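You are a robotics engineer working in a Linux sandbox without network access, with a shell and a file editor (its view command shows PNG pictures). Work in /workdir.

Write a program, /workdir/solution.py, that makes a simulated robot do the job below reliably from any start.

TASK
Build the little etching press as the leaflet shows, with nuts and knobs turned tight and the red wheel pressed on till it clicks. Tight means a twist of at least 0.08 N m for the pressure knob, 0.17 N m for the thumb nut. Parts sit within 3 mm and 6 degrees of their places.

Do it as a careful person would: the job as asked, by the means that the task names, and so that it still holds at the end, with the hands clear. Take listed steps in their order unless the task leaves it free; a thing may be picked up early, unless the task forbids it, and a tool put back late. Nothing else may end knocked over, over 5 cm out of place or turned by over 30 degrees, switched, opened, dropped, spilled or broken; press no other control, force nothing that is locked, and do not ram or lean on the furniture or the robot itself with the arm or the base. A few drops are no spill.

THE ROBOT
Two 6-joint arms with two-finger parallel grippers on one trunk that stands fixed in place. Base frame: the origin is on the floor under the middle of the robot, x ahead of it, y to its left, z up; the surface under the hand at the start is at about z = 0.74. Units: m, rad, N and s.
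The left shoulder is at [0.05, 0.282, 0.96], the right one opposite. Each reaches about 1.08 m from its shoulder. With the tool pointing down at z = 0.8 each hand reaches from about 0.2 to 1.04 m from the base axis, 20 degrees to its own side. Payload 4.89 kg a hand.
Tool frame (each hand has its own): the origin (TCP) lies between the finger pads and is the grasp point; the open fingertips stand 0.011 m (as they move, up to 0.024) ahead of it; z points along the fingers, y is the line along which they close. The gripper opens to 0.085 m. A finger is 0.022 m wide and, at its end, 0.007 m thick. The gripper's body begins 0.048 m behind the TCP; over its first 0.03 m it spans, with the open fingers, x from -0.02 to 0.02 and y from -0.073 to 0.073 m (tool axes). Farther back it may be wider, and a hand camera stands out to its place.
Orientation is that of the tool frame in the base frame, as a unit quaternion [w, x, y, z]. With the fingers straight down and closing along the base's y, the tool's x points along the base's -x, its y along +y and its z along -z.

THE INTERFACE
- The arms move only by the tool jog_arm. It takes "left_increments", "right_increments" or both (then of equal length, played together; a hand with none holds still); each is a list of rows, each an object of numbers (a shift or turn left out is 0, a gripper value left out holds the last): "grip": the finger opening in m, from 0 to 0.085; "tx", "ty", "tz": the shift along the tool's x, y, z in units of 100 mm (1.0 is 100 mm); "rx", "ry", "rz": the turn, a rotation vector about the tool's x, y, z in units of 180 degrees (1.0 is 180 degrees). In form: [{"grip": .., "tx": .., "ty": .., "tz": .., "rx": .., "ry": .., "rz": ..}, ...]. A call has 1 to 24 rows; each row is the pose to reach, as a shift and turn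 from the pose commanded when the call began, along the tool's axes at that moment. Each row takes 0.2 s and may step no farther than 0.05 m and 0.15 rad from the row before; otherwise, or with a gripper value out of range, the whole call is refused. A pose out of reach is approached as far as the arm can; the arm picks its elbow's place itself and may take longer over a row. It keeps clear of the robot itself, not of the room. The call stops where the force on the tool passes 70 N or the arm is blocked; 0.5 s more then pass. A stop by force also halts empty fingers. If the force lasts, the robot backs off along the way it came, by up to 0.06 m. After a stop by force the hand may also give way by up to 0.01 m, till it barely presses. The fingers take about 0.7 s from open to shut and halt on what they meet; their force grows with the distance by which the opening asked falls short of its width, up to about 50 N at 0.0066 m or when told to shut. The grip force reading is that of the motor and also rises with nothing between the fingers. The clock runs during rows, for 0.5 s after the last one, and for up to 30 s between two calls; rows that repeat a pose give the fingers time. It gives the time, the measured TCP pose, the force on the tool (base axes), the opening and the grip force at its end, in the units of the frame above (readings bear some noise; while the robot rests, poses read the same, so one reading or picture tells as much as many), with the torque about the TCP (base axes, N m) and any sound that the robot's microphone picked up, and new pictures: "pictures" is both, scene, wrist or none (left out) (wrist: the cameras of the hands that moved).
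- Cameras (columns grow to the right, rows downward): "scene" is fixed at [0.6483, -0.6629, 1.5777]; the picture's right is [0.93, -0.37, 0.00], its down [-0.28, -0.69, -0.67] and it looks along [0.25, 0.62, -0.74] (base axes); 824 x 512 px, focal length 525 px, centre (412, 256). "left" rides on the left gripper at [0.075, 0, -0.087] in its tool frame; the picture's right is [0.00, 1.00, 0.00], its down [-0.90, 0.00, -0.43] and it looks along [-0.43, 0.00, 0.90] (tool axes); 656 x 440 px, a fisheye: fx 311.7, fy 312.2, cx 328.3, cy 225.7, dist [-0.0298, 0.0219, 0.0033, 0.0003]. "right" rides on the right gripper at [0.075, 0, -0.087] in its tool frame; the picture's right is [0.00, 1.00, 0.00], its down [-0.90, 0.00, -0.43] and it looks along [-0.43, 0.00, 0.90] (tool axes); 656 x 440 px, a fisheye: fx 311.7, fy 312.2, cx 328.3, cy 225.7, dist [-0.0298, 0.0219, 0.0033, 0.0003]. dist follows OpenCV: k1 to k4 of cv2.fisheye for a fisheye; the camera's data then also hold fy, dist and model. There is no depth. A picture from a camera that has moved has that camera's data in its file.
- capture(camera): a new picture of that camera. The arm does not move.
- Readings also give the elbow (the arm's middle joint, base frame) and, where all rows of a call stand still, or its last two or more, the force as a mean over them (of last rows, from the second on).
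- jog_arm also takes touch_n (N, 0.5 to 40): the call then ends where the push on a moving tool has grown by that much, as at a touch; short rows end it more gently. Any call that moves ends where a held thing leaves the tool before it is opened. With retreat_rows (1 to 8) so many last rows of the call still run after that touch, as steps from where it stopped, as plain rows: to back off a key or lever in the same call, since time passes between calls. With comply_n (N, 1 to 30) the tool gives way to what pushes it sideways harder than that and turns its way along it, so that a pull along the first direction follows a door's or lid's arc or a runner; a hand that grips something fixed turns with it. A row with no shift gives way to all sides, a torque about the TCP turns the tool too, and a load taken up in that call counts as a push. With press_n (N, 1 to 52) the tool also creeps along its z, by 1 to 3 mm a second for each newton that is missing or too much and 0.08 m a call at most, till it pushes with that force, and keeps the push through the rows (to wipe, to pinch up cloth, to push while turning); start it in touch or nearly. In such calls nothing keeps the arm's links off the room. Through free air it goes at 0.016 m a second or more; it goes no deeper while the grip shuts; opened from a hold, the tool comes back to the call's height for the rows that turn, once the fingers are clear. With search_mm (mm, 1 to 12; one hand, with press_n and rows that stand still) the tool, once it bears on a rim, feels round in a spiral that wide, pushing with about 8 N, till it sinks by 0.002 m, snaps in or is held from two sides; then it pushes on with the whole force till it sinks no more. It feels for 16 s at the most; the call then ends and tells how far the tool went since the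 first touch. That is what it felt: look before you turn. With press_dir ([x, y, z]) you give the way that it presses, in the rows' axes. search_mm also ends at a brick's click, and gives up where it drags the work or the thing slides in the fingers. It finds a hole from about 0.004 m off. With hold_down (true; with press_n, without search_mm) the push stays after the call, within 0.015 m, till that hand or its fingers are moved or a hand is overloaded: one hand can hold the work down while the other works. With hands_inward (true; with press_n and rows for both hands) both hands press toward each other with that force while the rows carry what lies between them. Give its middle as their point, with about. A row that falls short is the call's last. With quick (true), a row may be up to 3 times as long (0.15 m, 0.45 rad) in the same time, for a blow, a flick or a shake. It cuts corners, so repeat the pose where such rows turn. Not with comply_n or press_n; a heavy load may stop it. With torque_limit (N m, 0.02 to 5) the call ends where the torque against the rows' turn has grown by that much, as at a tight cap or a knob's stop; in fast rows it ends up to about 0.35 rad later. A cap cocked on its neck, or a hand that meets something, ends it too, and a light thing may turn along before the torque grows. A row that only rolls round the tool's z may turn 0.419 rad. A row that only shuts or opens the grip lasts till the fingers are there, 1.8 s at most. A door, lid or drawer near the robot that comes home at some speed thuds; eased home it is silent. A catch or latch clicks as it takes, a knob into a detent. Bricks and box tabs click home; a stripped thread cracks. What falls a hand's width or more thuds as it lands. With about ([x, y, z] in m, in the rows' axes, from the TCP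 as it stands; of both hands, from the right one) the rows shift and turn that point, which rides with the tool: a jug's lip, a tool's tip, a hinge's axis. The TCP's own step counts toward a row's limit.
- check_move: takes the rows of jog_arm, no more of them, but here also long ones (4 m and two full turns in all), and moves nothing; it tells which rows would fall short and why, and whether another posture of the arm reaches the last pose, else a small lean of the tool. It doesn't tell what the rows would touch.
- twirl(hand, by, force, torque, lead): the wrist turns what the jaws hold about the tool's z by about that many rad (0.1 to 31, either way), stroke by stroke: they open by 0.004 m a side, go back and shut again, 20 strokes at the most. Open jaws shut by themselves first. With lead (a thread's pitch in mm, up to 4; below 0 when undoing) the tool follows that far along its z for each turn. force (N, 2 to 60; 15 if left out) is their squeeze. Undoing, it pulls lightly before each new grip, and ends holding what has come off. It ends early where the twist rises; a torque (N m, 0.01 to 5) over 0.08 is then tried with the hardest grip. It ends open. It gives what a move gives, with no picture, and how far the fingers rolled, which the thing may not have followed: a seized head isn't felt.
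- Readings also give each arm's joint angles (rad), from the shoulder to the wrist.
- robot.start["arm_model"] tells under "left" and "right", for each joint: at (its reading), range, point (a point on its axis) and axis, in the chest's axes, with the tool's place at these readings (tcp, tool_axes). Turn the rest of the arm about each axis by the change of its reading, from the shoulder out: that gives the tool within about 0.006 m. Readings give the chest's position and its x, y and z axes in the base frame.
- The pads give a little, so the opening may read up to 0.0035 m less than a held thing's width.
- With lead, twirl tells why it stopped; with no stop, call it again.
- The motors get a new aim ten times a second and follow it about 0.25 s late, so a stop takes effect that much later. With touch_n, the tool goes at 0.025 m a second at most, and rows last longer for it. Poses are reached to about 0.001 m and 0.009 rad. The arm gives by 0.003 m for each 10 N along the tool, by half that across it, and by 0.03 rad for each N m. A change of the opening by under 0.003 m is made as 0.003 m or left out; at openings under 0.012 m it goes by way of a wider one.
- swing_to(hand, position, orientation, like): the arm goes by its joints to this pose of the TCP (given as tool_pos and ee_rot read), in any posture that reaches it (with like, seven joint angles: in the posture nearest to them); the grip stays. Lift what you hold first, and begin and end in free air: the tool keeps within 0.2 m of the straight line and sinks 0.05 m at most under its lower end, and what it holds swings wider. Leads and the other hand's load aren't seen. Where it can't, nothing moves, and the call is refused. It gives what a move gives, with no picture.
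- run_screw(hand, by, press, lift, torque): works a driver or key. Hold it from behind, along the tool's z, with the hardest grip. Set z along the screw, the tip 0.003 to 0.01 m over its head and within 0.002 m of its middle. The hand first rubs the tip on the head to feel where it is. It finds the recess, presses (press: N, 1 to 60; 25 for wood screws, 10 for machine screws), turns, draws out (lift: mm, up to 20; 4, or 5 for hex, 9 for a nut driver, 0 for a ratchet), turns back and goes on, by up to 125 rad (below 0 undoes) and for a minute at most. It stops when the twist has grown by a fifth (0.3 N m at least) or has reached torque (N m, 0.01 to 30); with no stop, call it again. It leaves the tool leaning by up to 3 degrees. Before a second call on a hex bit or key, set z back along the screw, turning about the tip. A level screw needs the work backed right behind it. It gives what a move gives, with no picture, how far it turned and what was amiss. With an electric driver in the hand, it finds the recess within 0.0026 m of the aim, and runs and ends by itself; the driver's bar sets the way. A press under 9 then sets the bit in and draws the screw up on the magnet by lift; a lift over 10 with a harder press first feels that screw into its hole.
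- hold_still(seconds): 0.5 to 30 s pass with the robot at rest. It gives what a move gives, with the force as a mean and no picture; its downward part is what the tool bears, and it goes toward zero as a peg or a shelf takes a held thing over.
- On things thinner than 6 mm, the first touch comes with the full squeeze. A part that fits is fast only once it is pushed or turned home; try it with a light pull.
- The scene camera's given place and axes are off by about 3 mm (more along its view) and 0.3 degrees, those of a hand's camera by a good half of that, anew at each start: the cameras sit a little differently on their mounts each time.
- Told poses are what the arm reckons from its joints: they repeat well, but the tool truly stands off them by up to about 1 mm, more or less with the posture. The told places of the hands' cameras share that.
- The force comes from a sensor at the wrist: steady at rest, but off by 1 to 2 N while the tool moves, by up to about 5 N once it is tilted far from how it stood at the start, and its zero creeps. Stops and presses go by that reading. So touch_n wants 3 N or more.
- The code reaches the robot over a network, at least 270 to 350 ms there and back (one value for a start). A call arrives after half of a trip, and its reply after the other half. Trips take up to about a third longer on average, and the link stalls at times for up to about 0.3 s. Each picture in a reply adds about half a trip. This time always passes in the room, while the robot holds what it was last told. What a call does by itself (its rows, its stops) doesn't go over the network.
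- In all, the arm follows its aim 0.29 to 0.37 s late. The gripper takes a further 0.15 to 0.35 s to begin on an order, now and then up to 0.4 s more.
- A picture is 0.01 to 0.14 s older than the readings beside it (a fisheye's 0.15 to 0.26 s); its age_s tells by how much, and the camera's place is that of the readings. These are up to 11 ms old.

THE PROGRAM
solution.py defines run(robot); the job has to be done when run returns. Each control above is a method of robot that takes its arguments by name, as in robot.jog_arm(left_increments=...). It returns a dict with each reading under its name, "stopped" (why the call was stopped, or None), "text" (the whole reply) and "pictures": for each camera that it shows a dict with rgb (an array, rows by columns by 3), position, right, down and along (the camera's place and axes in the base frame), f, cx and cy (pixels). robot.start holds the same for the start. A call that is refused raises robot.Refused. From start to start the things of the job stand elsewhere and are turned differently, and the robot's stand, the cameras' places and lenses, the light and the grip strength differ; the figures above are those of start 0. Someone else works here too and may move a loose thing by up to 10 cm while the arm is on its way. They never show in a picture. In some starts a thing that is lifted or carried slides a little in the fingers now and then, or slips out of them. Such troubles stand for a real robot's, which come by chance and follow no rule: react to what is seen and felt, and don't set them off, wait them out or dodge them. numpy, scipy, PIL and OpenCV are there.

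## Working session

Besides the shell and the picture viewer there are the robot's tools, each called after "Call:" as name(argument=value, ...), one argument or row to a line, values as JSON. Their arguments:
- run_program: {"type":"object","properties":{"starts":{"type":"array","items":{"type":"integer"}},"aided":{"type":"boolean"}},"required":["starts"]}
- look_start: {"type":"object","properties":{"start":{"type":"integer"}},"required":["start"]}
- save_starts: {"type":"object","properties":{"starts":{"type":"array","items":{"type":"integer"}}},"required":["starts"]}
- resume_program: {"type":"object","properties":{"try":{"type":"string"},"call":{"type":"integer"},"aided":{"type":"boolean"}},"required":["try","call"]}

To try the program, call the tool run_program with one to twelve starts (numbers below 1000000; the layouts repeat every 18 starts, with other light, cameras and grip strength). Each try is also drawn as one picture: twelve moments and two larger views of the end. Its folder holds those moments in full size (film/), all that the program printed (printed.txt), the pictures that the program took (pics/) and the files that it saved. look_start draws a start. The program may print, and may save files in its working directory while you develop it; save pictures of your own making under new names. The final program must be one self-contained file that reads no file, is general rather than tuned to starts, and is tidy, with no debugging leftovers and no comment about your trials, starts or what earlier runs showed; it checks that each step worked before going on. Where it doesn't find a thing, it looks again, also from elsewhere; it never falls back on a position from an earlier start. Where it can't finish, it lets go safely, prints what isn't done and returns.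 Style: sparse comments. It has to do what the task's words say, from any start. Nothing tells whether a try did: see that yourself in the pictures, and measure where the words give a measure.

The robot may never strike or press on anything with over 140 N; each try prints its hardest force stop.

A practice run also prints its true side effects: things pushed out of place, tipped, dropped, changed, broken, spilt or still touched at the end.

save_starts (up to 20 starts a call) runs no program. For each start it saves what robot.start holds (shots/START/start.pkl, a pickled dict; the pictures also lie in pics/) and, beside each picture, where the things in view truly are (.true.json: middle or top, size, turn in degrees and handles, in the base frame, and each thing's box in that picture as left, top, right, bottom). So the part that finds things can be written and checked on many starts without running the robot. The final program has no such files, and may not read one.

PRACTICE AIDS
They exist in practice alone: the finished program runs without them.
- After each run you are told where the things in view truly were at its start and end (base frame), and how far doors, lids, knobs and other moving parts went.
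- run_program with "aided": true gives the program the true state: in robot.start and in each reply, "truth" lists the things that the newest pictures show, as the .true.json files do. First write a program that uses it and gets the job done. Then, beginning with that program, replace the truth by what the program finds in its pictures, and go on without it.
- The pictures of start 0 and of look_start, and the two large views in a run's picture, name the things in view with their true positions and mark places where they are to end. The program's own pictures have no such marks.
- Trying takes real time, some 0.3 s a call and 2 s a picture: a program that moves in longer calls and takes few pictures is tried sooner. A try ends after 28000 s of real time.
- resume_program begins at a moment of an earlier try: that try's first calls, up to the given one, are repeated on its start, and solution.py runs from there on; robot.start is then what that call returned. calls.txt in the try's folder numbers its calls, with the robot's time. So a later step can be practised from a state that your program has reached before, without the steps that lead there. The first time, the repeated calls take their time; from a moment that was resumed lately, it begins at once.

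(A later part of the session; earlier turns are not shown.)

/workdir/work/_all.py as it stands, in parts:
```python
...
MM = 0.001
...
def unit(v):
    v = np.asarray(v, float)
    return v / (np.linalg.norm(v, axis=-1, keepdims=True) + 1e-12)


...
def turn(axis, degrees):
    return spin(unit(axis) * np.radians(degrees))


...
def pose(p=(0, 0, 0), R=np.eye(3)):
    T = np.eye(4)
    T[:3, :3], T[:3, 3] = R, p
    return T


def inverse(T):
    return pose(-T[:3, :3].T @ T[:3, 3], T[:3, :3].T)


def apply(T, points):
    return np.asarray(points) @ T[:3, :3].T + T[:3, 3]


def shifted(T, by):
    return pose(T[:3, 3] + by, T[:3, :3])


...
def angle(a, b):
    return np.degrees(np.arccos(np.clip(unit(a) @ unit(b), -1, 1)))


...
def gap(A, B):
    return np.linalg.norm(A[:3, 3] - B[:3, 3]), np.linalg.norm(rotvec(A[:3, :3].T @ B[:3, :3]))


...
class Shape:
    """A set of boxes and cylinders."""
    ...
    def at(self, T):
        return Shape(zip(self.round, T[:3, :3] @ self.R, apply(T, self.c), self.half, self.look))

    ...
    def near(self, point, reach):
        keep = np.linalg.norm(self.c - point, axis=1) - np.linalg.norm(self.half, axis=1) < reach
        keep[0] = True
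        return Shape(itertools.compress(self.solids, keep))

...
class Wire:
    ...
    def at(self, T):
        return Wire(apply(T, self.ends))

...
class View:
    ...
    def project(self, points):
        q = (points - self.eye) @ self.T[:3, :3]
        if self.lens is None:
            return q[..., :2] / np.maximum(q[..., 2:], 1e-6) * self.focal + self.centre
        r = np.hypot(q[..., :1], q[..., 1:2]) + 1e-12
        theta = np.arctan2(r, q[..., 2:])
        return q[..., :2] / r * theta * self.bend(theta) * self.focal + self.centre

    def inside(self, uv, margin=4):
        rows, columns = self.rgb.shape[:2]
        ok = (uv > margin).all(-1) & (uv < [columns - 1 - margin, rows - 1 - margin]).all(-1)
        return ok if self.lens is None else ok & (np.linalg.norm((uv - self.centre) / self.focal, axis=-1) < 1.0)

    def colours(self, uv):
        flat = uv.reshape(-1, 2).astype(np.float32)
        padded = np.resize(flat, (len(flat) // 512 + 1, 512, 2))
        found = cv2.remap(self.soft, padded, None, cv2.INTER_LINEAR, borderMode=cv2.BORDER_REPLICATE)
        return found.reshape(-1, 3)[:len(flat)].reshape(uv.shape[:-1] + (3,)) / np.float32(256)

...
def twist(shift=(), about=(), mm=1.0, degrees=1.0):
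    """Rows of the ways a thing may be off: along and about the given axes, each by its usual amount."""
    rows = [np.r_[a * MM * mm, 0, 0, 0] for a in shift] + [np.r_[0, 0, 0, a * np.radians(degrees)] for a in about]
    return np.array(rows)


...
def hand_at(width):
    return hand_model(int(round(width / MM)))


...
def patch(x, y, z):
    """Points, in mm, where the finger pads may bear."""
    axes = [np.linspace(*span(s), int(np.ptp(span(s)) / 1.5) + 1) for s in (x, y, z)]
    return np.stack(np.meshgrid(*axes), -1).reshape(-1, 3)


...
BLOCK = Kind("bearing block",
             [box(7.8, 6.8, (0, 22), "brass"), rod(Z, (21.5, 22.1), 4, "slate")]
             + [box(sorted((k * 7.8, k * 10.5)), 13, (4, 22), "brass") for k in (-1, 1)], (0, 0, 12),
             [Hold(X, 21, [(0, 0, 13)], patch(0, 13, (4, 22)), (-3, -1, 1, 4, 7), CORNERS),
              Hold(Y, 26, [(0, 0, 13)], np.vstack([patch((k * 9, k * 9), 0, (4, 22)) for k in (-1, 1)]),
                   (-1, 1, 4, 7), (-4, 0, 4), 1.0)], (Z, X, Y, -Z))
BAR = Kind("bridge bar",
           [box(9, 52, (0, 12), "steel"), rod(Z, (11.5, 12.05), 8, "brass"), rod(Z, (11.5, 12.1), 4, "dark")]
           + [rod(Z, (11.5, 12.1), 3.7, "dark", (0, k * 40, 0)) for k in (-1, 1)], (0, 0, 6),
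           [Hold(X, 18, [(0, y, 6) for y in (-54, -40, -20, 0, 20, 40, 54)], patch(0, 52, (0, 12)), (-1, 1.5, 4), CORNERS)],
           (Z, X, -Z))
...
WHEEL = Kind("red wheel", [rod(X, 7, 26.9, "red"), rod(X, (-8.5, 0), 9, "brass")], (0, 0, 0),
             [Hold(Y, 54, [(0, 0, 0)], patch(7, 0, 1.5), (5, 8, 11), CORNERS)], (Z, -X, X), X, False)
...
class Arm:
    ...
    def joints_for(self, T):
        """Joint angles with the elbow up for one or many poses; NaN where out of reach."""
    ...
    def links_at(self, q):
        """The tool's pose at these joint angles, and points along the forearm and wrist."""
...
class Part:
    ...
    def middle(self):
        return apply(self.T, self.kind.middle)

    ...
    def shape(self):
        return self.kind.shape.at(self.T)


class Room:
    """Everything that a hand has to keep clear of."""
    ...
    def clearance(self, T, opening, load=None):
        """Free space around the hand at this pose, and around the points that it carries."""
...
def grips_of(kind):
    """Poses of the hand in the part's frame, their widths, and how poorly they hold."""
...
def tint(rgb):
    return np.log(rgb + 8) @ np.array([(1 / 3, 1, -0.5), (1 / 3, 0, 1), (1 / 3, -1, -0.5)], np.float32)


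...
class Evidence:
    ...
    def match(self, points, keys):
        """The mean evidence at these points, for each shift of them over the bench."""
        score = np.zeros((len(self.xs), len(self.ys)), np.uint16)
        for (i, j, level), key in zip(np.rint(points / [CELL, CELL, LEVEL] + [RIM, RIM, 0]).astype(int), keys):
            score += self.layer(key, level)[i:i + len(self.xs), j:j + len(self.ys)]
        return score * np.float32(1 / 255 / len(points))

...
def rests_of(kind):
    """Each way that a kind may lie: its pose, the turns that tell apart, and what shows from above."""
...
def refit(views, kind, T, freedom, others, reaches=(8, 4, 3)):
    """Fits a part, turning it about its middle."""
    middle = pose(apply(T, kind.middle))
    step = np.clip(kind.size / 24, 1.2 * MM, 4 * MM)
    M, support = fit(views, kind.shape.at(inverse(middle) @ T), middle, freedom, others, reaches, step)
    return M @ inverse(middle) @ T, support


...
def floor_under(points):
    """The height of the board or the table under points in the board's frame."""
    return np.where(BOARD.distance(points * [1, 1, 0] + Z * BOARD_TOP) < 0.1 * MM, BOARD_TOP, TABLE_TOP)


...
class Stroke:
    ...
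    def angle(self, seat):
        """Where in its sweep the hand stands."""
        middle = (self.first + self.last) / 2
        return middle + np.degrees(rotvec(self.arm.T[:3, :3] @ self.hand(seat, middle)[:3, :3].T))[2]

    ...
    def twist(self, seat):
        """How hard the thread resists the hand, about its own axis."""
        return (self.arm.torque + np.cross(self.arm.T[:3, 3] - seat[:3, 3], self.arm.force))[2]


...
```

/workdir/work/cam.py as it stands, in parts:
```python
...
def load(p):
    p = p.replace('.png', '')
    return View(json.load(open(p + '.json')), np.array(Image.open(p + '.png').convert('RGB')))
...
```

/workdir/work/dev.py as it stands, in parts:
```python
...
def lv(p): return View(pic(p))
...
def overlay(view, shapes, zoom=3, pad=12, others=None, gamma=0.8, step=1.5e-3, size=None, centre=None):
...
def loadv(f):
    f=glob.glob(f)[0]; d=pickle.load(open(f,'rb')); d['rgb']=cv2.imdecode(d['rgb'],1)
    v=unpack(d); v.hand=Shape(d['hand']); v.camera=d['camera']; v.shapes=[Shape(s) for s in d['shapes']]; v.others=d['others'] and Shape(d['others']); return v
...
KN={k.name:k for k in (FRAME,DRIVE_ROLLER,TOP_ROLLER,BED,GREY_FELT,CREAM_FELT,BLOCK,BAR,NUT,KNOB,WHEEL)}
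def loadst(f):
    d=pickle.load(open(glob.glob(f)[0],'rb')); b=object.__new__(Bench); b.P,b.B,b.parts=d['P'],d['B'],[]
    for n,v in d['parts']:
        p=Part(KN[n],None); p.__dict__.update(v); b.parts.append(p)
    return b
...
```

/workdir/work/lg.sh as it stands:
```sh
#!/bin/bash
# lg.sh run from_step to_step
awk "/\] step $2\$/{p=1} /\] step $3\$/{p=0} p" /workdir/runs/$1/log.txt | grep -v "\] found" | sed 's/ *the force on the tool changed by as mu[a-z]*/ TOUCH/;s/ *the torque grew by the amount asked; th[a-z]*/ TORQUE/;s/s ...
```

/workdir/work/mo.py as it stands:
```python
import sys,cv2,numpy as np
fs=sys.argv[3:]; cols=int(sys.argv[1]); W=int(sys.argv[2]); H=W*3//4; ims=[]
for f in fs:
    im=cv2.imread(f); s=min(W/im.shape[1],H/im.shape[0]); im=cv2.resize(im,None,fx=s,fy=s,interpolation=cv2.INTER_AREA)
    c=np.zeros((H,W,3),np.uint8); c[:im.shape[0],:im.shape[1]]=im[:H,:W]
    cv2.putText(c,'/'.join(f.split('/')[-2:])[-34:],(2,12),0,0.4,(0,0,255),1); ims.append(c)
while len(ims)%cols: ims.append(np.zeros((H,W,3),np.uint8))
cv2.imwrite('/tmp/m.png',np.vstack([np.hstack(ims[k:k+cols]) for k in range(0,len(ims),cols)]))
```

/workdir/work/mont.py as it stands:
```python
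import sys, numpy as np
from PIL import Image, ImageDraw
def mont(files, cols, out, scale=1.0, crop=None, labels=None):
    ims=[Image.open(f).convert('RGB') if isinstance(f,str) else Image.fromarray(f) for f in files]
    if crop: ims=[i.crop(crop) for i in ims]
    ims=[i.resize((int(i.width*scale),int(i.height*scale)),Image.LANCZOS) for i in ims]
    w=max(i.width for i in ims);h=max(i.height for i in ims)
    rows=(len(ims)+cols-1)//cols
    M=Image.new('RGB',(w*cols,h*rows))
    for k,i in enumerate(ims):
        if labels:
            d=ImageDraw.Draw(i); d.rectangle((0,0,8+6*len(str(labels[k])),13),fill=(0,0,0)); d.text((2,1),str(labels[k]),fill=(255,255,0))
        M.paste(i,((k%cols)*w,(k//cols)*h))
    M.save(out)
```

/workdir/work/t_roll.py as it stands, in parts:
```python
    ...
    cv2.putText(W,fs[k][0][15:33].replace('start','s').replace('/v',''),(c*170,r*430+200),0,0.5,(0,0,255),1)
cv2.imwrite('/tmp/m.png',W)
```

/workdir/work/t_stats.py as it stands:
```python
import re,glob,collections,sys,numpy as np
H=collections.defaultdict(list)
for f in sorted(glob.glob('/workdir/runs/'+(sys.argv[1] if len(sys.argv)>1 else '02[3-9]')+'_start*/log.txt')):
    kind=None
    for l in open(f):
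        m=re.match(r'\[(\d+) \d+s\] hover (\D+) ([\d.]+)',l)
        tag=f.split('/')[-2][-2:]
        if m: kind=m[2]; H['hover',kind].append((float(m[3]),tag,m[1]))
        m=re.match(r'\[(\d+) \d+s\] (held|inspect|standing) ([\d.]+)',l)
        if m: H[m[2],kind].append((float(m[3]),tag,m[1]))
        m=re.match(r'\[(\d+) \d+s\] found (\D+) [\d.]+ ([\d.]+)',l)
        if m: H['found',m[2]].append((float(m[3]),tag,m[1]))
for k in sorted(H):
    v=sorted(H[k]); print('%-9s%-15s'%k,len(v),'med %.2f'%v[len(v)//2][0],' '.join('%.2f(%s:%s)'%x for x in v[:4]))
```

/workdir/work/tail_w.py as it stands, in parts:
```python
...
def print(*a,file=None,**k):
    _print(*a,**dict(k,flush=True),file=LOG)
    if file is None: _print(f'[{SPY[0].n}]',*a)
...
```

Call:
save_starts(
  starts=[1020,1021,1022,1023,1024,1025,1026,1027,1028,1029,1030,1031,1032,1033,1034,1035,1036,1037,1038,1039],
)

```text
shots/1020: start.pkl, pics/000_scene.true.json, pics/000_right.true.json, pics/000_left.true.json
shots/1021: start.pkl, pics/000_scene.true.json, pics/000_right.true.json, pics/000_left.true.json
shots/1022: start.pkl, pics/000_scene.true.json, pics/000_right.true.json, pics/000_left.true.json
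shots/1023: start.pkl, pics/000_scene.true.json, pics/000_right.true.json, pics/000_left.true.json
shots/1024: start.pkl, pics/000_scene.true.json, pics/000_right.true.json, pics/000_left.true.json
shots/1025: start.pkl, pics/000_scene.true.json, pics/000_right.true.json, pics/000_left.true.json
shots/1026: start.pkl, pics/000_scene.true.json, pics/000_right.true.json, pics/000_left.true.json
shots/1027: start.pkl, pics/000_scene.true.json, pics/000_right.true.json, pics/000_left.true.json
shots/1028: start.pkl, pics/000_scene.true.json, pics/000_right.true.json, pics/000_left.true.json
shots/1029: start.pkl, pics/000_scene.true.json, pics/000_right.true.json, pics/000_left.true.json
shots/1030: start.pkl, pics/000_scene.true.json, pics/000_right.true.json, pics/000_left.true.json
shots/1031: start.pkl, pics/000_scene.true.json, pics/000_right.true.json, pics/000_left.true.json
shots/1032: start.pkl, pics/000_scene.true.json, pics/000_right.true.json, pics/000_left.true.json
shots/1033: start.pkl, pics/000_scene.true.json, pics/000_right.true.json, pics/000_left.true.json
shots/1034: start.pkl, pics/000_scene.true.json, pics/000_right.true.json, pics/000_left.true.json
shots/1035: start.pkl, pics/000_scene.true.json, pics/000_right.true.json, pics/000_left.true.json
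shots/1036: start.pkl, pics/000_scene.true.json, pics/000_right.true.json, pics/000_left.true.json
shots/1037: start.pkl, pics/000_scene.true.json, pics/000_right.true.json, pics/000_left.true.json
shots/1038: start.pkl, pics/000_scene.true.json, pics/000_right.true.json, pics/000_left.true.json
shots/1039: start.pkl, pics/000_scene.true.json, pics/000_right.true.json, pics/000_left.true.json
```

Call:
save_starts(
  starts=[1040,1041,1042,1043,1044,1045,1046,1047,1048,1049,1050,1051,1052,1053,1054,1055,1056,1057,1058,1059],
)

```text
shots/1040: start.pkl, pics/000_scene.true.json, pics/000_right.true.json, pics/000_left.true.json
shots/1041: start.pkl, pics/000_scene.true.json, pics/000_right.true.json, pics/000_left.true.json
shots/1042: start.pkl, pics/000_scene.true.json, pics/000_right.true.json, pics/000_left.true.json
shots/1043: start.pkl, pics/000_scene.true.json, pics/000_right.true.json, pics/000_left.true.json
shots/1044: start.pkl, pics/000_scene.true.json, pics/000_right.true.json, pics/000_left.true.json
shots/1045: start.pkl, pics/000_scene.true.json, pics/000_right.true.json, pics/000_left.true.json
shots/1046: start.pkl, pics/000_scene.true.json, pics/000_right.true.json, pics/000_left.true.json
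shots/1047: start.pkl, pics/000_scene.true.json, pics/000_right.true.json, pics/000_left.true.json
shots/1048: start.pkl, pics/000_scene.true.json, pics/000_right.true.json, pics/000_left.true.json
shots/1049: start.pkl, pics/000_scene.true.json, pics/000_right.true.json, pics/000_left.true.json
shots/1050: start.pkl, pics/000_scene.true.json, pics/000_right.true.json, pics/000_left.true.json
shots/1051: start.pkl, pics/000_scene.true.json, pics/000_right.true.json, pics/000_left.true.json
shots/1052: start.pkl, pics/000_scene.true.json, pics/000_right.true.json, pics/000_left.true.json
shots/1053: start.pkl, pics/000_scene.true.json, pics/000_right.true.json, pics/000_left.true.json
shots/1054: start.pkl, pics/000_scene.true.json, pics/000_right.true.json, pics/000_left.true.json
shots/1055: start.pkl, pics/000_scene.true.json, pics/000_right.true.json, pics/000_left.true.json
shots/1056: start.pkl, pics/000_scene.true.json, pics/000_right.true.json, pics/000_left.true.json
shots/1057: start.pkl, pics/000_scene.true.json, pics/000_right.true.json, pics/000_left.true.json
shots/1058: start.pkl, pics/000_scene.true.json, pics/000_right.true.json, pics/000_left.true.json
shots/1059: start.pkl, pics/000_scene.true.json, pics/000_right.true.json, pics/000_left.true.json
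```

Call:
save_starts(
  starts=[1060,1061,1062,1063,1064,1065,1066,1067,1068,1069,1070,1071,1072,1073,1074,1075,1076,1077,1078,1079],
)

```text
shots/1060: start.pkl, pics/000_scene.true.json, pics/000_right.true.json, pics/000_left.true.json
shots/1061: start.pkl, pics/000_scene.true.json, pics/000_right.true.json, pics/000_left.true.json
shots/1062: start.pkl, pics/000_scene.true.json, pics/000_right.true.json, pics/000_left.true.json
shots/1063: start.pkl, pics/000_scene.true.json, pics/000_right.true.json, pics/000_left.true.json
shots/1064: start.pkl, pics/000_scene.true.json, pics/000_right.true.json, pics/000_left.true.json
shots/1065: start.pkl, pics/000_scene.true.json, pics/000_right.true.json, pics/000_left.true.json
shots/1066: start.pkl, pics/000_scene.true.json, pics/000_right.true.json, pics/000_left.true.json
shots/1067: start.pkl, pics/000_scene.true.json, pics/000_right.true.json, pics/000_left.true.json
shots/1068: start.pkl, pics/000_scene.true.json, pics/000_right.true.json, pics/000_left.true.json
shots/1069: start.pkl, pics/000_scene.true.json, pics/000_right.true.json, pics/000_left.true.json
shots/1070: start.pkl, pics/000_scene.true.json, pics/000_right.true.json, pics/000_left.true.json
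shots/1071: start.pkl, pics/000_scene.true.json, pics/000_right.true.json, pics/000_left.true.json
shots/1072: start.pkl, pics/000_scene.true.json, pics/000_right.true.json, pics/000_left.true.json
shots/1073: start.pkl, pics/000_scene.true.json, pics/000_right.true.json, pics/000_left.true.json
shots/1074: start.pkl, pics/000_scene.true.json, pics/000_right.true.json, pics/000_left.true.json
shots/1075: start.pkl, pics/000_scene.true.json, pics/000_right.true.json, pics/000_left.true.json
shots/1076: start.pkl, pics/000_scene.true.json, pics/000_right.true.json, pics/000_left.true.json
shots/1077: start.pkl, pics/000_scene.true.json, pics/000_right.true.json, pics/000_left.true.json
shots/1078: start.pkl, pics/000_scene.true.json, pics/000_right.true.json, pics/000_left.true.json
shots/1079: start.pkl, pics/000_scene.true.json, pics/000_right.true.json, pics/000_left.true.json
```

```bash
cd /workdir
cat > work/t_cast.py <<'E'
from dev import *
rows=[]
fs=[(f'/workdir/shots/{s}/pics/000_{h}.png',s,h) for s in range(1000,1080) for h in ('left','right')]+[(f'/workdir/runs/024_start{s}/pics/000_{h}.png',s,h) for s in range(36,46) for h in ('left','right')]
off={0:0,1:-.1,2:0,3:+.05,4:0,5:-.1,6:+.05,7:0,8:+.05,9:+.05,10:-.05,11:-.1,12:-.1,13:+.05,14:+.05,15:-.05,16:-.1,17:-.05}
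for f,s,h in fs:
    v=lv(f); B=pose((0.845,0.06+off[s%18],0.761))
    g=patch((-200,-60),390,-12)[::37]*MM; uv=v.project(apply(B,g)); ok=v.inside(uv)&(uv[:,1]<270)
    c=v.colours(uv[ok]); m=np.median(c,0)
    rows.append((s,h,m,tint(m),(c>250).any(1).mean(),f))
for k,name in enumerate(('bright','warm','green')):
    rows.sort(key=lambda r:r[3][k]); t=np.array([r[3][k] for r in rows])
    print(name,np.percentile(t,(0,2,10,50,90,98,100)))
    for r in rows[:3]+rows[-4:]: print('   ',r[0],r[1],r[2].round(),r[3],'%.2f'%r[4])
pick=[]
for k in range(3):
    rows.sort(key=lambda r:r[3][k]); pick+=rows[:2]+rows[-2:]
rows.sort(key=lambda r:r[4]); pick+=rows[-4:]; print([(r[0],r[1],round(r[4],2)) for r in rows[-10:]])
ims=[]
for r in pick:
    im=cv2.resize(cv2.imread(r[5]),(410,275),interpolation=cv2.INTER_AREA); cv2.putText(im,f'{r[0]} {r[1]}',(3,14),0,0.5,(0,0,255),1); ims.append(im)
cv2.imwrite('/tmp/m.png',np.vstack([np.hstack(ims[i:i+4]) for i in range(0,16,4)]))
E
cd work; export OMP_NUM_THREADS=1 OPENBLAS_NUM_THREADS=1; python3 t_cast.py
```

```text
bright [4.92 5.   5.1  5.21 5.33 5.42 5.46]
    1048 left [145. 132. 113.] [4.92 0.23 0.03] 0.00
    37 right [170. 143. 109.] [4.99 0.42 0.05] 0.00
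    1009 right [155. 145. 122.] [5.   0.23 0.05] 0.00
    1050 left [247. 224. 184.] [5.42 0.28 0.05] 0.44
    1075 left [248. 226. 184.] [5.42 0.28 0.05] 0.46
    1007 left [254. 229. 185.] [5.43 0.3  0.05] 0.63
    1052 left [250. 234. 200.] [5.46 0.22 0.05] 0.50
warm [0.13 0.16 0.23 0.3  0.37 0.42 0.57]
    1071 left [188. 187. 164.] [5.23 0.13 0.06] 0.00
    1054 left [205. 198. 175.] [5.3  0.15 0.04] 0.00
    1018 right [197. 193. 167.] [5.26 0.16 0.06] 0.00
    37 right [170. 143. 109.] [4.99 0.42 0.05] 0.00
    1051 right [229. 184. 147.] [5.26 0.42 0.  ] 0.23
    44 left [223. 187. 141.] [5.24 0.44 0.05] 0.03
    36 left [255. 200. 141.] [5.3  0.57 0.05] 0.77
green [0.   0.02 0.02 0.04 0.06 0.06 0.07]
    1051 right [229. 184. 147.] [5.26 0.42 0.  ] 0.23
    1002 left [221. 181. 145.] [5.23 0.4  0.01] 0.01
    1049 left [189. 158. 129.] [5.11 0.36 0.01] 0.00
    1056 left [218. 196. 154.] [5.28 0.33 0.06] 0.00
    1056 right [248. 225. 178.] [5.41 0.32 0.06] 0.47
    1039 left [193. 169. 127.] [5.13 0.4  0.07] 0.00
    1028 left [172. 152. 116.] [5.03 0.37 0.07] 0.00
[(1053, 'right', np.float64(0.32)), (1074, 'right', np.float64(0.39)), (1050, 'left', np.float64(0.44)), (1075, 'left', np.float64(0.46)), (1056, 'right', np.float64(0.47)), (1052, 'left', np.float64(0.5)), (45, 'right', np.float64(0.5)), (1036, 'right', np.float64(0.57)), (1007, 'left', np.float64(0.63)), (36, 'left', np.float64(0.77))]
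```

View /tmp/m.png

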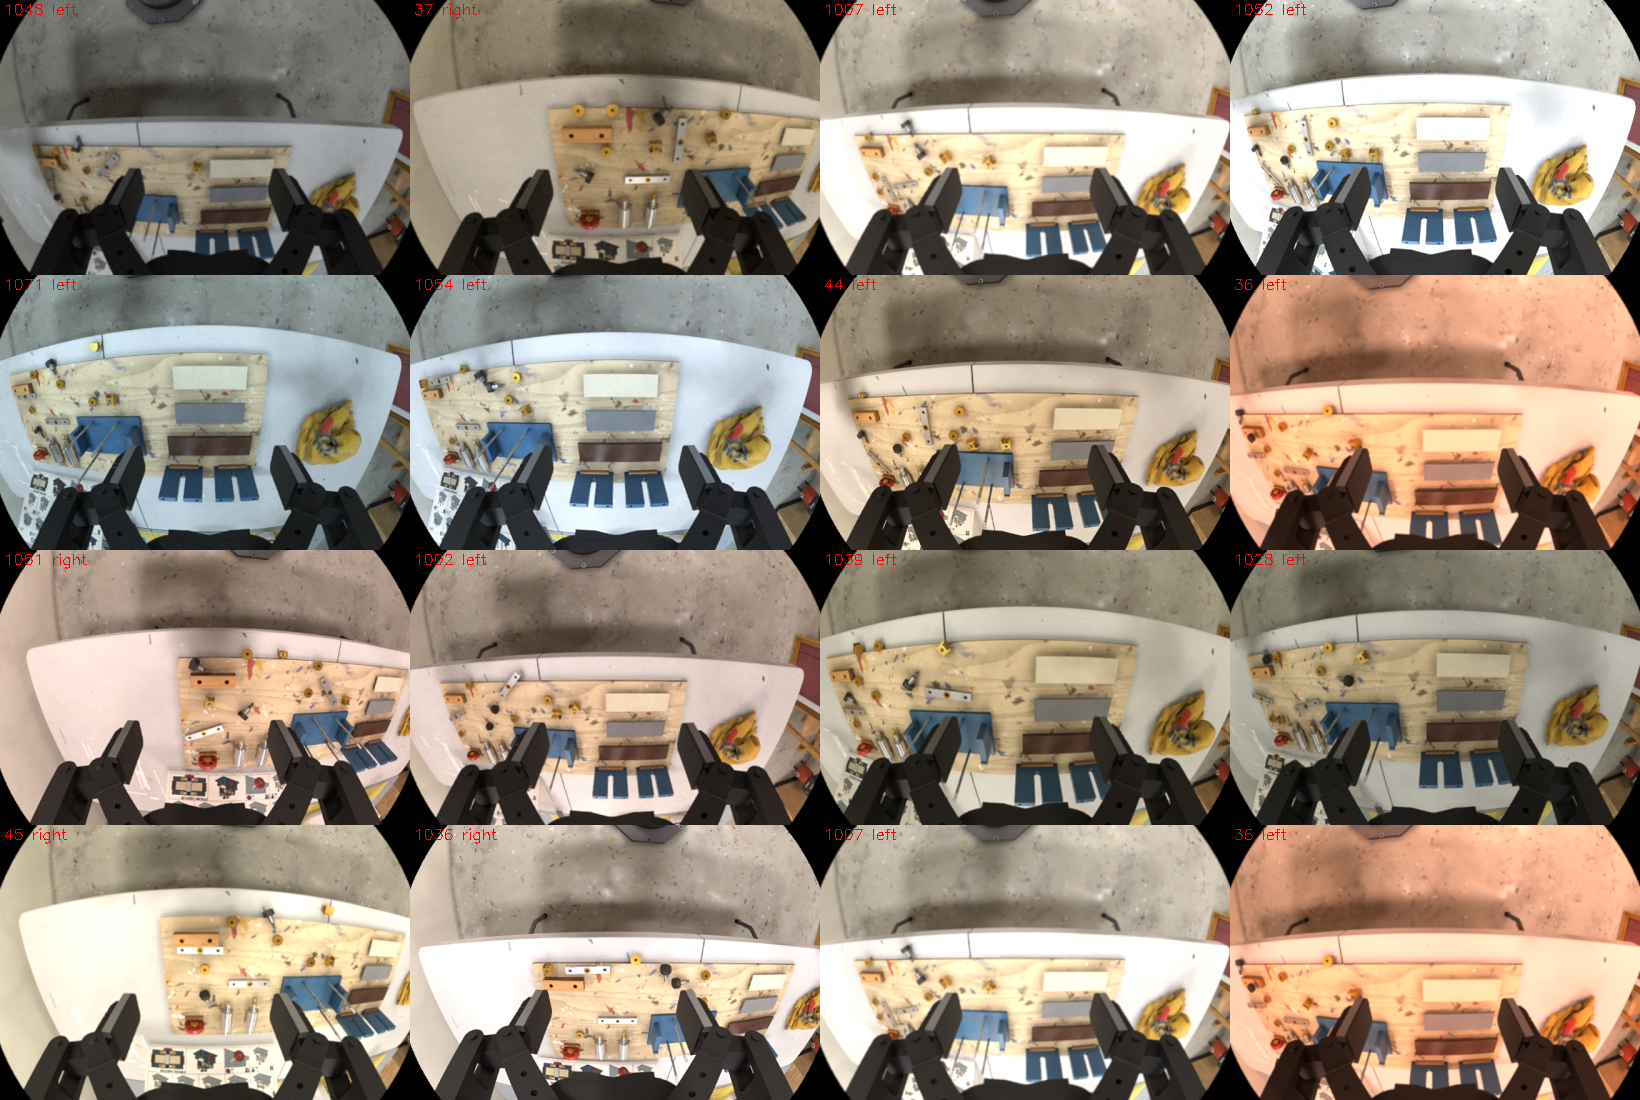

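```bash
cd /workdir/work; export OMP_NUM_THREADS=1 OPENBLAS_NUM_THREADS=1; cat t_pl.py | head -40; cat > t_arm.py <<'E'
from dev import *
d=pickle.load(open('/workdir/runs/024_start45/st_254_trouble.pkl','rb'))
a=object.__new__(Arm); a.__dict__.update(d['arms'][1]); a.side=1
p=d['parts'][d['arms'][1]['part']][1]
H=shifted(p['origin'][0]@p['grip'],Z*0.017)
q=a.joints_for(H); T,pts=a.links_at(q)
print(q,angle(H[:3,2],-Z),H[:3,3]); print(pts*1000, a.root)
n=unit(pts[4]-pts[3]); print(n)
E
python3 t_arm.py; grep -h "\] plan\|\] aside" ../runs/02[0-4]_start*/log.txt | sed 's/np.float64//g' | grep -E "\[\(?(4[5-9]|[5-7][0-9])|, \(?(4[5-9]|[5-7][0-9])[^,]*\] \[" | cut -c1-110 | head -30
```

```text
from dev import *
import _all
ALL=[FRAME,DRIVE_ROLLER,TOP_ROLLER,BED,GREY_FELT,CREAM_FELT,BLOCK,BAR,NUT,KNOB,WHEEL]
KN={k.name:k for k in ALL}
class Rb: pass
def setup(i):
    rb=Rb(); rb.start=pickle.load(open(f'/workdir/shots/{i%18}/start.pkl','rb')); b=Bench(rb); b.P=b.B=pickle.load(open(f'/tmp/P{i}.pkl','rb'))
    b.parts=[Part(KN[n],T) for n,T in pickle.load(open(f'/tmp/F{i}.pkl','rb'))]; return b
LOG=[]
_all.note=lambda *w,**k: LOG.append(w)
def fake_pick(bench,part,plan):
    arm=plan.arm; part.T=plan.visits[0].T
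    drive(bench,arm,shifted(part.T@plan.grip,plan.visits[0].way),plan.visits[0].opening)
    arm.part,part.grip,part.width,arm.width=part,plan.grip,plan.width,plan.width
def drive(bench,arm,goal,opening):
    other=bench.arms[bench.arms[0] is arm]; rest=pose((0.42,-0.56*other.side,1.02),DOWN)
    for a,g,o in ((other,rest,other.opening),(arm,goal,opening)):
        if gap(a.aim,g)[0]<0.001: continue
        try: LOG.append(('route',len(route(a,bench.room(a.part),g,o,0.04))))
        except Trouble: LOG.append(('NOROUTE',a.name,a.part and a.part.kind.name))
        a.aim=a.T=g; a.q=a.joints_for(g); a.opening=o
def fake_down(bench,arm,visit):
    part=arm.part
    drive(bench,arm,arm.drawn_in(shifted(visit.T@part.grip,visit.way+unit(visit.way)*0.012)),part.width)
    arm.aim=arm.T=shifted(visit.T@part.grip,visit.way); arm.opening=visit.opening
    part.T=visit.T; arm.part=None
_all.pick=fake_pick; _all.set_down=fake_down
if __name__=='__main__':
  for i in map(int,sys.argv[1:]):
    b=setup(i); B=Builder(b); line=[]; t0=time.time()
    def flush(t):
        for w in LOG:
            if w[0]=='aside' or w[0]=='NOROUTE' or w[0]=='plan' and (w[2]>9 or time.time()-t>12): line.append(' '.join(f'{x:.1f}' if isinstance(x,float) else str(np.round(x) if isinstance(x,(list,np.ndarray)) else x) for x in w)+f' ({time.time()-t:.0f}s)')
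        LOG.clear()
    B.make_room(); flush(t0)
    while B.todo:
        st=B.todo[0]; t=time.time()
        try:
            part,plan=B.choose(st); fake_pick(b,part,plan); fake_down(b,plan.arm,plan.visits[1])
        except Trouble as e:
[ 0.4   1.06  1.62  3.72  1.01 -0.29] 64.88059639497536 [0.67 0.12 0.8 ]
[[ 482.83 -242.98  994.26]
 [ 564.35 -208.86  819.31]
 [ 538.48 -147.05  819.31]
 [ 512.61  -85.25  819.31]
 [ 558.72  -65.95  905.93]] [ 0.06 -0.42  0.96]
[0.46 0.19 0.87]
[47 170s] plan drive roller 1.47 right [15, 15] [  7.19   0.   -17.94] [48, 39]
[60 213s] plan press bed 2.97 left [15, 15] [  0.   -68.88  22.49] [72, 63]
[73 257s] plan grey felt 3.31 left [8, 8] [ 0.   72.59 23.42] [68, 59]
[94 309s] plan cream felt 3.31 left [8, 8] [  0.   -72.59  23.42] [68, 59]
[106 342s] plan top roller 1.17 right [15, 15] [ 4.81  0.   17.94] [48, 39]
[457 1512s] plan pressure knob 1.81 left [15, 15] [ 0.   -3.88 53.48] [43, 34]
[537 1777s] plan pressure knob 4.33 left [38, 60] [  0.   -17.32  49.  ] [43, 34]
[600 1987s] plan red wheel 2.89 right [30, 30] [-11.4    0.     7.75] [70, 61]
[50 179s] aside drive roller 2.06 right [(21.9999105179042), (21.9999105179042)] [-150.  130.    4.] 0.00
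[63 236s] plan drive roller 1.32 left [0, 0] [ 0.    0.   18.57] [48, 39]
[77 282s] plan press bed 2.94 left [15, 15] [  0.   -68.88  22.49] [72, 63]
[88 315s] plan grey felt 3.28 left [8, 8] [  0.   -72.59  23.42] [68, 59]
[99 344s] plan cream felt 3.27 left [8, 8] [  0.   -72.59  23.42] [68, 59]
[110 372s] plan top roller 1.59 right [22, 22] [-0.96  0.   17.22] [48, 39]
[136 448s] aside bearing block 5.04 left [(45.00000000006961), (44.99991051764621)] [-160.   80.  -12.] 0.00
[459 1493s] plan pressure knob 3.20 left [36, 38] [  0.   -11.08  53.18] [43, 34]
[538 1759s] plan pressure knob 3.51 right [25, 45] [  0.   -16.97  47.48] [35, 34]
[603 1982s] plan red wheel 2.90 right [30, 30] [-11.4    0.     7.75] [70, 61]
[20 57s] plan side frame 5.11 left [45, 45] [  0.   18.1 115.1] [30, 21]
[50 160s] plan drive roller 1.01 right [8, 8] [-2.17  0.   15.42] [48, 39]
[62 206s] plan press bed 2.96 left [15, 15] [ 0.   68.88 22.49] [72, 63]
[86 279s] plan grey felt 3.28 left [8, 8] [ 0.   72.59 23.42] [68, 59]
[97 310s] plan cream felt 3.17 right [8, 8] [ 0.   72.59 23.42] [68, 59]
[119 374s] plan top roller 1.01 right [8, 8] [-2.17  0.   15.42] [48, 39]
[47 145s] plan drive roller 1.01 right [8, 8] [-2.17  0.   15.42] [48, 39]
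[60 189s] plan press bed 2.99 left [15, 15] [ 0.   68.88 22.49] [72, 63]
[73 238s] plan grey felt 3.31 left [8, 8] [ 0.   72.59 23.42] [68, 59]
[84 268s] plan cream felt 3.15 right [8, 8] [ 0.   72.59 23.42] [68, 59]
[97 314s] plan top roller 1.01 right [8, 8] [-2.17  0.   15.42] [48, 39]
[20 55s] plan side frame 5.18 left [45, 45] [  0.   18.1 115.1] [30, 21]
```

```bash
cd /workdir/work; export OMP_NUM_THREADS=1 OPENBLAS_NUM_THREADS=1; cat > t_alt.py <<'E'
from dev import *
import re
def pose_of(kind,shape):
    _,R0,c0,_,_=kind.shape.solids[0]; _,R,c,_,_=shape.solids[0]
    return pose(c,R)@inverse(pose(c0,R0))
def alts(views,part,others,B):
    kind=part.kind; middle=apply(inverse(B),part.middle)
    ground=middle*[1,1,0]+Z*floor_under(middle[None])[0]
    out=[]
    for k,(T,yaws,*_) in enumerate(rests_of(kind)):
        best=None
        for yaw in np.arange(0,yaws[-1]+1,15 if kind.size<0.06 else 5):
            S,sup=refit(views,kind,B@pose(ground,turn(Z,yaw))@T,twist((X,Y),(Z,),3,6),others,(12,6,3))
            if best is None or sup>best[0]: best=(sup,S)
        out.append(best)
    return out
if __name__=='__main__':
  for r in sys.argv[1:]:
    r='/workdir/runs/'+r
    B=loadst(r+'/st_*step_0.pkl').B
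    for l in open(r+'/log.txt'):
        m=re.match(r'\[(\d+) \d+s\] hover (\D+) ([\d.]+)',l)
        if not m or m[2] not in('bearing block','thumb nut','pressure knob','red wheel'): continue
        v=loadv(r+'/v_%03d_*hover.pkl'%int(m[1])); kind=KN[m[2]]; part=Part(kind,pose_of(kind,v.shapes[0]))
        t=time.time(); others=v.others.near(part.middle,0.15); a=alts([v],part,others,B)
        now=np.argmin([angle(x[1][2,:3],part.T[2,:3]) if kind is BLOCK else abs(angle(x[1][:3,:3]@(X if kind is WHEEL else Z),Z)-angle(part.T[:3,:3]@(X if kind is WHEEL else Z),Z)) for x in a])
        print(r[-2:],m[1],m[2][-5:],m[3],'rest',now,' '.join('%.2f'%x[0] for x in a),'%.1fs'%(time.time()-t), 'WIN' if max(x[0] for x in a)>float(m[3])+0.06 else '')
E
python3 t_alt.py 024_start45 024_start37 024_start38 024_start42 & python3 t_alt.py 024_start39 024_start43 024_start44 > /tmp/b.txt; wait; cat /tmp/b.txt
```

```text
45 130 block 0.60 rest 0 0.58 0.33 0.45 0.45 2.9s 
45 142 block 0.73 rest 0 0.36 0.73 0.35 0.33 2.8s 
45 169 block 0.31 rest 3 0.22 0.53 0.36 0.31 2.8s WIN
45 182 block 0.28 rest 1 0.35 0.35 0.62 0.32 2.0s WIN
37 122 block 0.44 rest 0 0.42 0.27 0.35 0.39 2.0s 
37 134 block 0.43 rest 0 0.38 0.23 0.28 0.29 3.1s 
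37 168 b nut 0.69 rest 0 0.66 0.30 0.37 0.7s 
37 234 b nut 0.40 rest 0 0.38 0.20 0.24 0.7s 
37 290 b nut 0.50 rest 0 0.47 0.22 0.27 0.7s 
37 335 b nut 0.43 rest 0 0.39 0.19 0.22 0.7s 
37 376  knob 0.34 rest 1 0.23 0.34 0.10 0.6s 
37 490  knob 0.34 rest 1 0.16 0.32 0.12 0.5s 
37 532 wheel 0.64 rest 0 0.64 0.12 0.16 0.6s 
38 142 block 0.02 rest 0 0.04 0.06 0.04 0.05 2.4s 
38 164 block 0.61 rest 0 0.60 0.34 0.45 0.46 1.9s 
38 177 block 0.62 rest 0 0.61 0.37 0.52 0.58 2.9s 
38 217 b nut 0.55 rest 0 0.53 0.23 0.33 0.7s 
38 274 b nut 0.59 rest 0 0.56 0.30 0.35 0.7s 
38 330 b nut 0.39 rest 0 0.35 0.18 0.21 0.7s 
38 377 b nut 0.59 rest 0 0.55 0.27 0.36 0.7s 
38 425  knob 0.44 rest 1 0.10 0.44 0.12 0.6s 
38 501  knob 0.25 rest 1 0.15 0.25 0.10 0.5s 
38 546 wheel 0.70 rest 0 0.58 0.11 0.12 0.5s 
42 123 block 0.59 rest 0 0.58 0.34 0.42 0.45 2.9s 
42 134 block 0.66 rest 0 0.63 0.32 0.55 0.55 3.2s 
42 170 b nut 0.55 rest 0 0.52 0.26 0.30 0.8s 
42 210 b nut 0.60 rest 0 0.60 0.31 0.42 0.8s 
42 310 b nut 0.47 rest 0 0.44 0.20 0.24 0.7s 
42 351 b nut 0.64 rest 0 0.62 0.31 0.37 0.6s 
42 395  knob 0.46 rest 1 0.26 0.47 0.16 0.5s 
42 447  knob 0.71 rest 1 0.05 0.68 0.20 0.6s 
42 488 wheel 0.66 rest 0 0.64 0.12 0.13 0.5s 
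39 128 block 0.63 rest 0 0.61 0.40 0.51 0.56 2.9s 
39 139 block 0.63 rest 1 0.28 0.62 0.30 0.28 2.9s 
39 150 block 0.58 rest 0 0.56 0.32 0.46 0.49 2.9s 
39 188 b nut 0.52 rest 0 0.49 0.22 0.28 0.7s 
39 229 b nut 0.58 rest 0 0.56 0.27 0.36 0.7s 
39 255 b nut 0.59 rest 0 0.58 0.28 0.36 0.7s 
39 319 b nut 0.46 rest 0 0.41 0.19 0.24 0.7s 
39 360 b nut 0.50 rest 0 0.46 0.21 0.27 0.7s 
39 408  knob 0.63 rest 1 0.11 0.60 0.17 0.6s 
39 460  knob 0.37 rest 1 0.21 0.40 0.18 0.5s 
39 500 wheel 0.64 rest 0 0.58 0.12 0.10 0.5s 
43 175 block 0.51 rest 0 0.49 0.26 0.38 0.41 2.9s 
43 186 block 0.50 rest 0 0.49 0.33 0.42 0.43 3.0s 
43 278 b nut 0.54 rest 0 0.52 0.22 0.27 0.7s 
43 332 b nut 0.55 rest 0 0.53 0.28 0.28 0.7s 
43 386 b nut 0.43 rest 0 0.25 0.24 0.19 0.7s 
43 425 b nut 0.52 rest 1 0.30 0.50 0.14 0.7s 
43 470  knob 0.44 rest 1 0.25 0.43 0.12 0.6s 
43 527  knob 0.38 rest 1 0.19 0.38 0.10 0.5s 
43 569 wheel 0.62 rest 0 0.72 0.12 0.14 0.5s WIN
44 121 block 0.60 rest 0 0.57 0.40 0.45 0.49 2.1s 
44 135 block 0.56 rest 0 0.55 0.33 0.30 0.46 2.0s 
44 147 block 0.57 rest 0 0.54 0.30 0.43 0.46 1.9s 
44 212 b nut 0.56 rest 0 0.56 0.26 0.31 0.8s 
44 256 b nut 0.60 rest 0 0.60 0.27 0.38 0.8s 
44 315 b nut 0.51 rest 0 0.48 0.20 0.30 0.8s 
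44 356 b nut 0.42 rest 1 0.28 0.41 0.18 0.7s 
44 395  knob 0.63 rest 1 0.09 0.63 0.19 0.6s 
44 449  knob 0.69 rest 1 0.10 0.67 0.20 0.6s 
44 490 wheel 0.68 rest 0 0.67 0.20 0.15 0.5s 
```

```bash
cd /workdir; work/lg.sh 024_start44 9 11 | head -24; ls runs/024_start44/o_1[67]*; python3 work/mo.py 3 500 runs/024_start44/o_17*hover.jpg runs/024_start44/o_19*hover.jpg runs/024_start38/o_501*hover.jpg; sed -n 172,176p runs/024_start44/calls.txt
```

```text
[157 490s] step 9
[157 490s] plan bridge bar 1.61 left [15, 15] [ 0.    0.13 29.68] [34, 25]
[158 498s] hover bridge bar 0.72 [ 0.18 -0.04  0.  ] 0.02
[161 504s] closed 17.90 18.00 [-0.24  0.15  0.43] [-0.8 -0.8 -0.9]
[164 516s] held 0.61 0.61 [-0.27 -0.06  0.38] [0.02 0.16 0.05]
[164 516s] press 0.60 [-0.15 -0.28 -0.31] [ 0.06 -0.02 -0.05] [ 0.12 -0.51  0.  ]
[166 520s] lowered None [ 0.49 -0.03  0.15] [-1.5 -0.1  7. ] [-0.1   0.    0.06]
[169 524s] press 0.58 [-0.06 -0.42 -0.26] [ 0.03 -0.   -0.09] [ 0.09 -0.54  0.  ]
[169 524s] inspect 0.54 [ 0.    0.   -0.21] 0.00
[169 524s] step 10
[169 524s] plan bridge bar 1.75 right [15, 15] [ 0.   20.13 29.68] [34, 25]
[171 536s] hover bridge bar 0.75 [0.5  0.11 0.  ] 0.10
bridge bar: the fingers met something on their way to it
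[174 541s] trouble
[194 597s] stock 8 8 ['bridge bar']
[194 597s] step 10
[194 597s] plan bridge bar 1.89 right [15, 15] [  0.   -20.13  29.68] [34, 25]
[195 624s] hover bridge bar 0.75 [0.51 0.01 0.  ] 0.01
[198 630s] closed 17.90 18.00 [-0.08  0.16 -0.3 ] [-1.3 -0.1  1.1]
[200 636s] held 0.65 0.65 [-0.61  0.02  0.9 ] [ 0.02 -0.7  -0.1 ]
[200 636s] press 0.51 [ 0.27 -0.09  1.14] [-0.16  0.06 -0.07] [ 0.07 -0.65  0.  ]
[202 641s] lowered TOUCH [0.1  0.65 8.91] [0.5 0.2 2.9] [-0.08  0.03 -0.01]
[203 642s] lowered TOUCH [0.2  0.55 8.91] [0.4 0.6 3.6] [-0.02  0.07  0.01]
[204 648s] searched [-0.6   1.45 -1.29] [-0.8 -0.1  2.5] it sank and bears again, or is held from two sides
runs/024_start44/o_164_033_held.jpg
runs/024_start44/o_169_034_inspect.jpg
runs/024_start44/o_171_035_hover.jpg
172 537.0 s jog_arm
173 539.5 s jog_arm
174 540.8 s jog_arm
175 546.1 s jog_arm
176 549.5 s jog_arm
```

View /tmp/m.png

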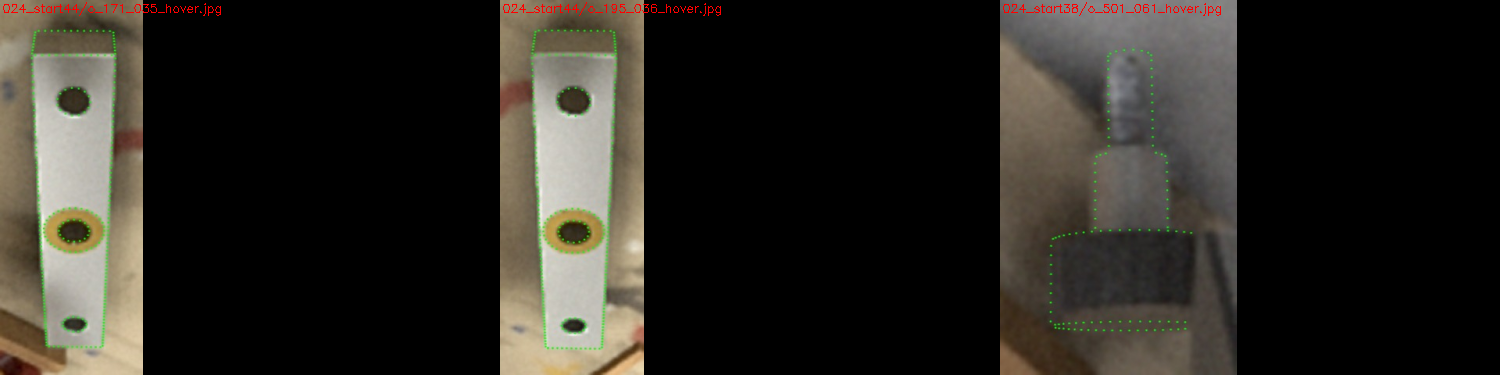

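```bash
cd /workdir/work; export OMP_NUM_THREADS=1 OPENBLAS_NUM_THREADS=1; cat > t_x.py <<'E'
from dev import *
r='/workdir/runs/024_start44/'
v=loadv(r+'v_171*hover.pkl'); b=loadst(r+'st_169_step_10.pkl')
from t_alt import pose_of
T=pose_of(BAR,v.shapes[0])
g,w,c=grips_of(BAR); ks=[k for k in range(len(g)) if np.abs(g[k][:3,3]*1e3-[0,20.13,29.68]).max()<0.05]
Hs=[T@g[k] for k in ks]; H=min(Hs,key=lambda H:gap(H,v.tool)[1]); print(gap(H,v.tool),H[:3,3],apply(inverse(b.B),H[:3,3])*1e3)
oth=Shape(s for s in v.others.near(T[:3,3],0.15).solids if s[4] not in('table',))
tips=Shape(hand_at(0.034)[0].solids[:4]).at(H)
print(Room(v.others).clearance(H,0.034)*1e3, apply(H,hand_at(0.034)[1])[:,2].min())
im=overlay(v,[tips,Shape(s for s in oth.solids if s[4]!='wood')],size=(1100,700),pad=30)
cv2.imwrite('/tmp/m.png',im[...,::-1])
d=pickle.load(open(r+'st_174_trouble.pkl','rb')); print((d['arms'][1]['aim']-H)[:3,3]*1e3)
E
python3 t_x.py
```

```text
(np.float64(0.04039011672203306), np.float64(0.00421459852545596)) [ 0.84 -0.24  0.78] [  -1.65 -356.25   17.86]
4.426514689297615 0.7524852193980065
[-0.19  0.03  8.39]
```

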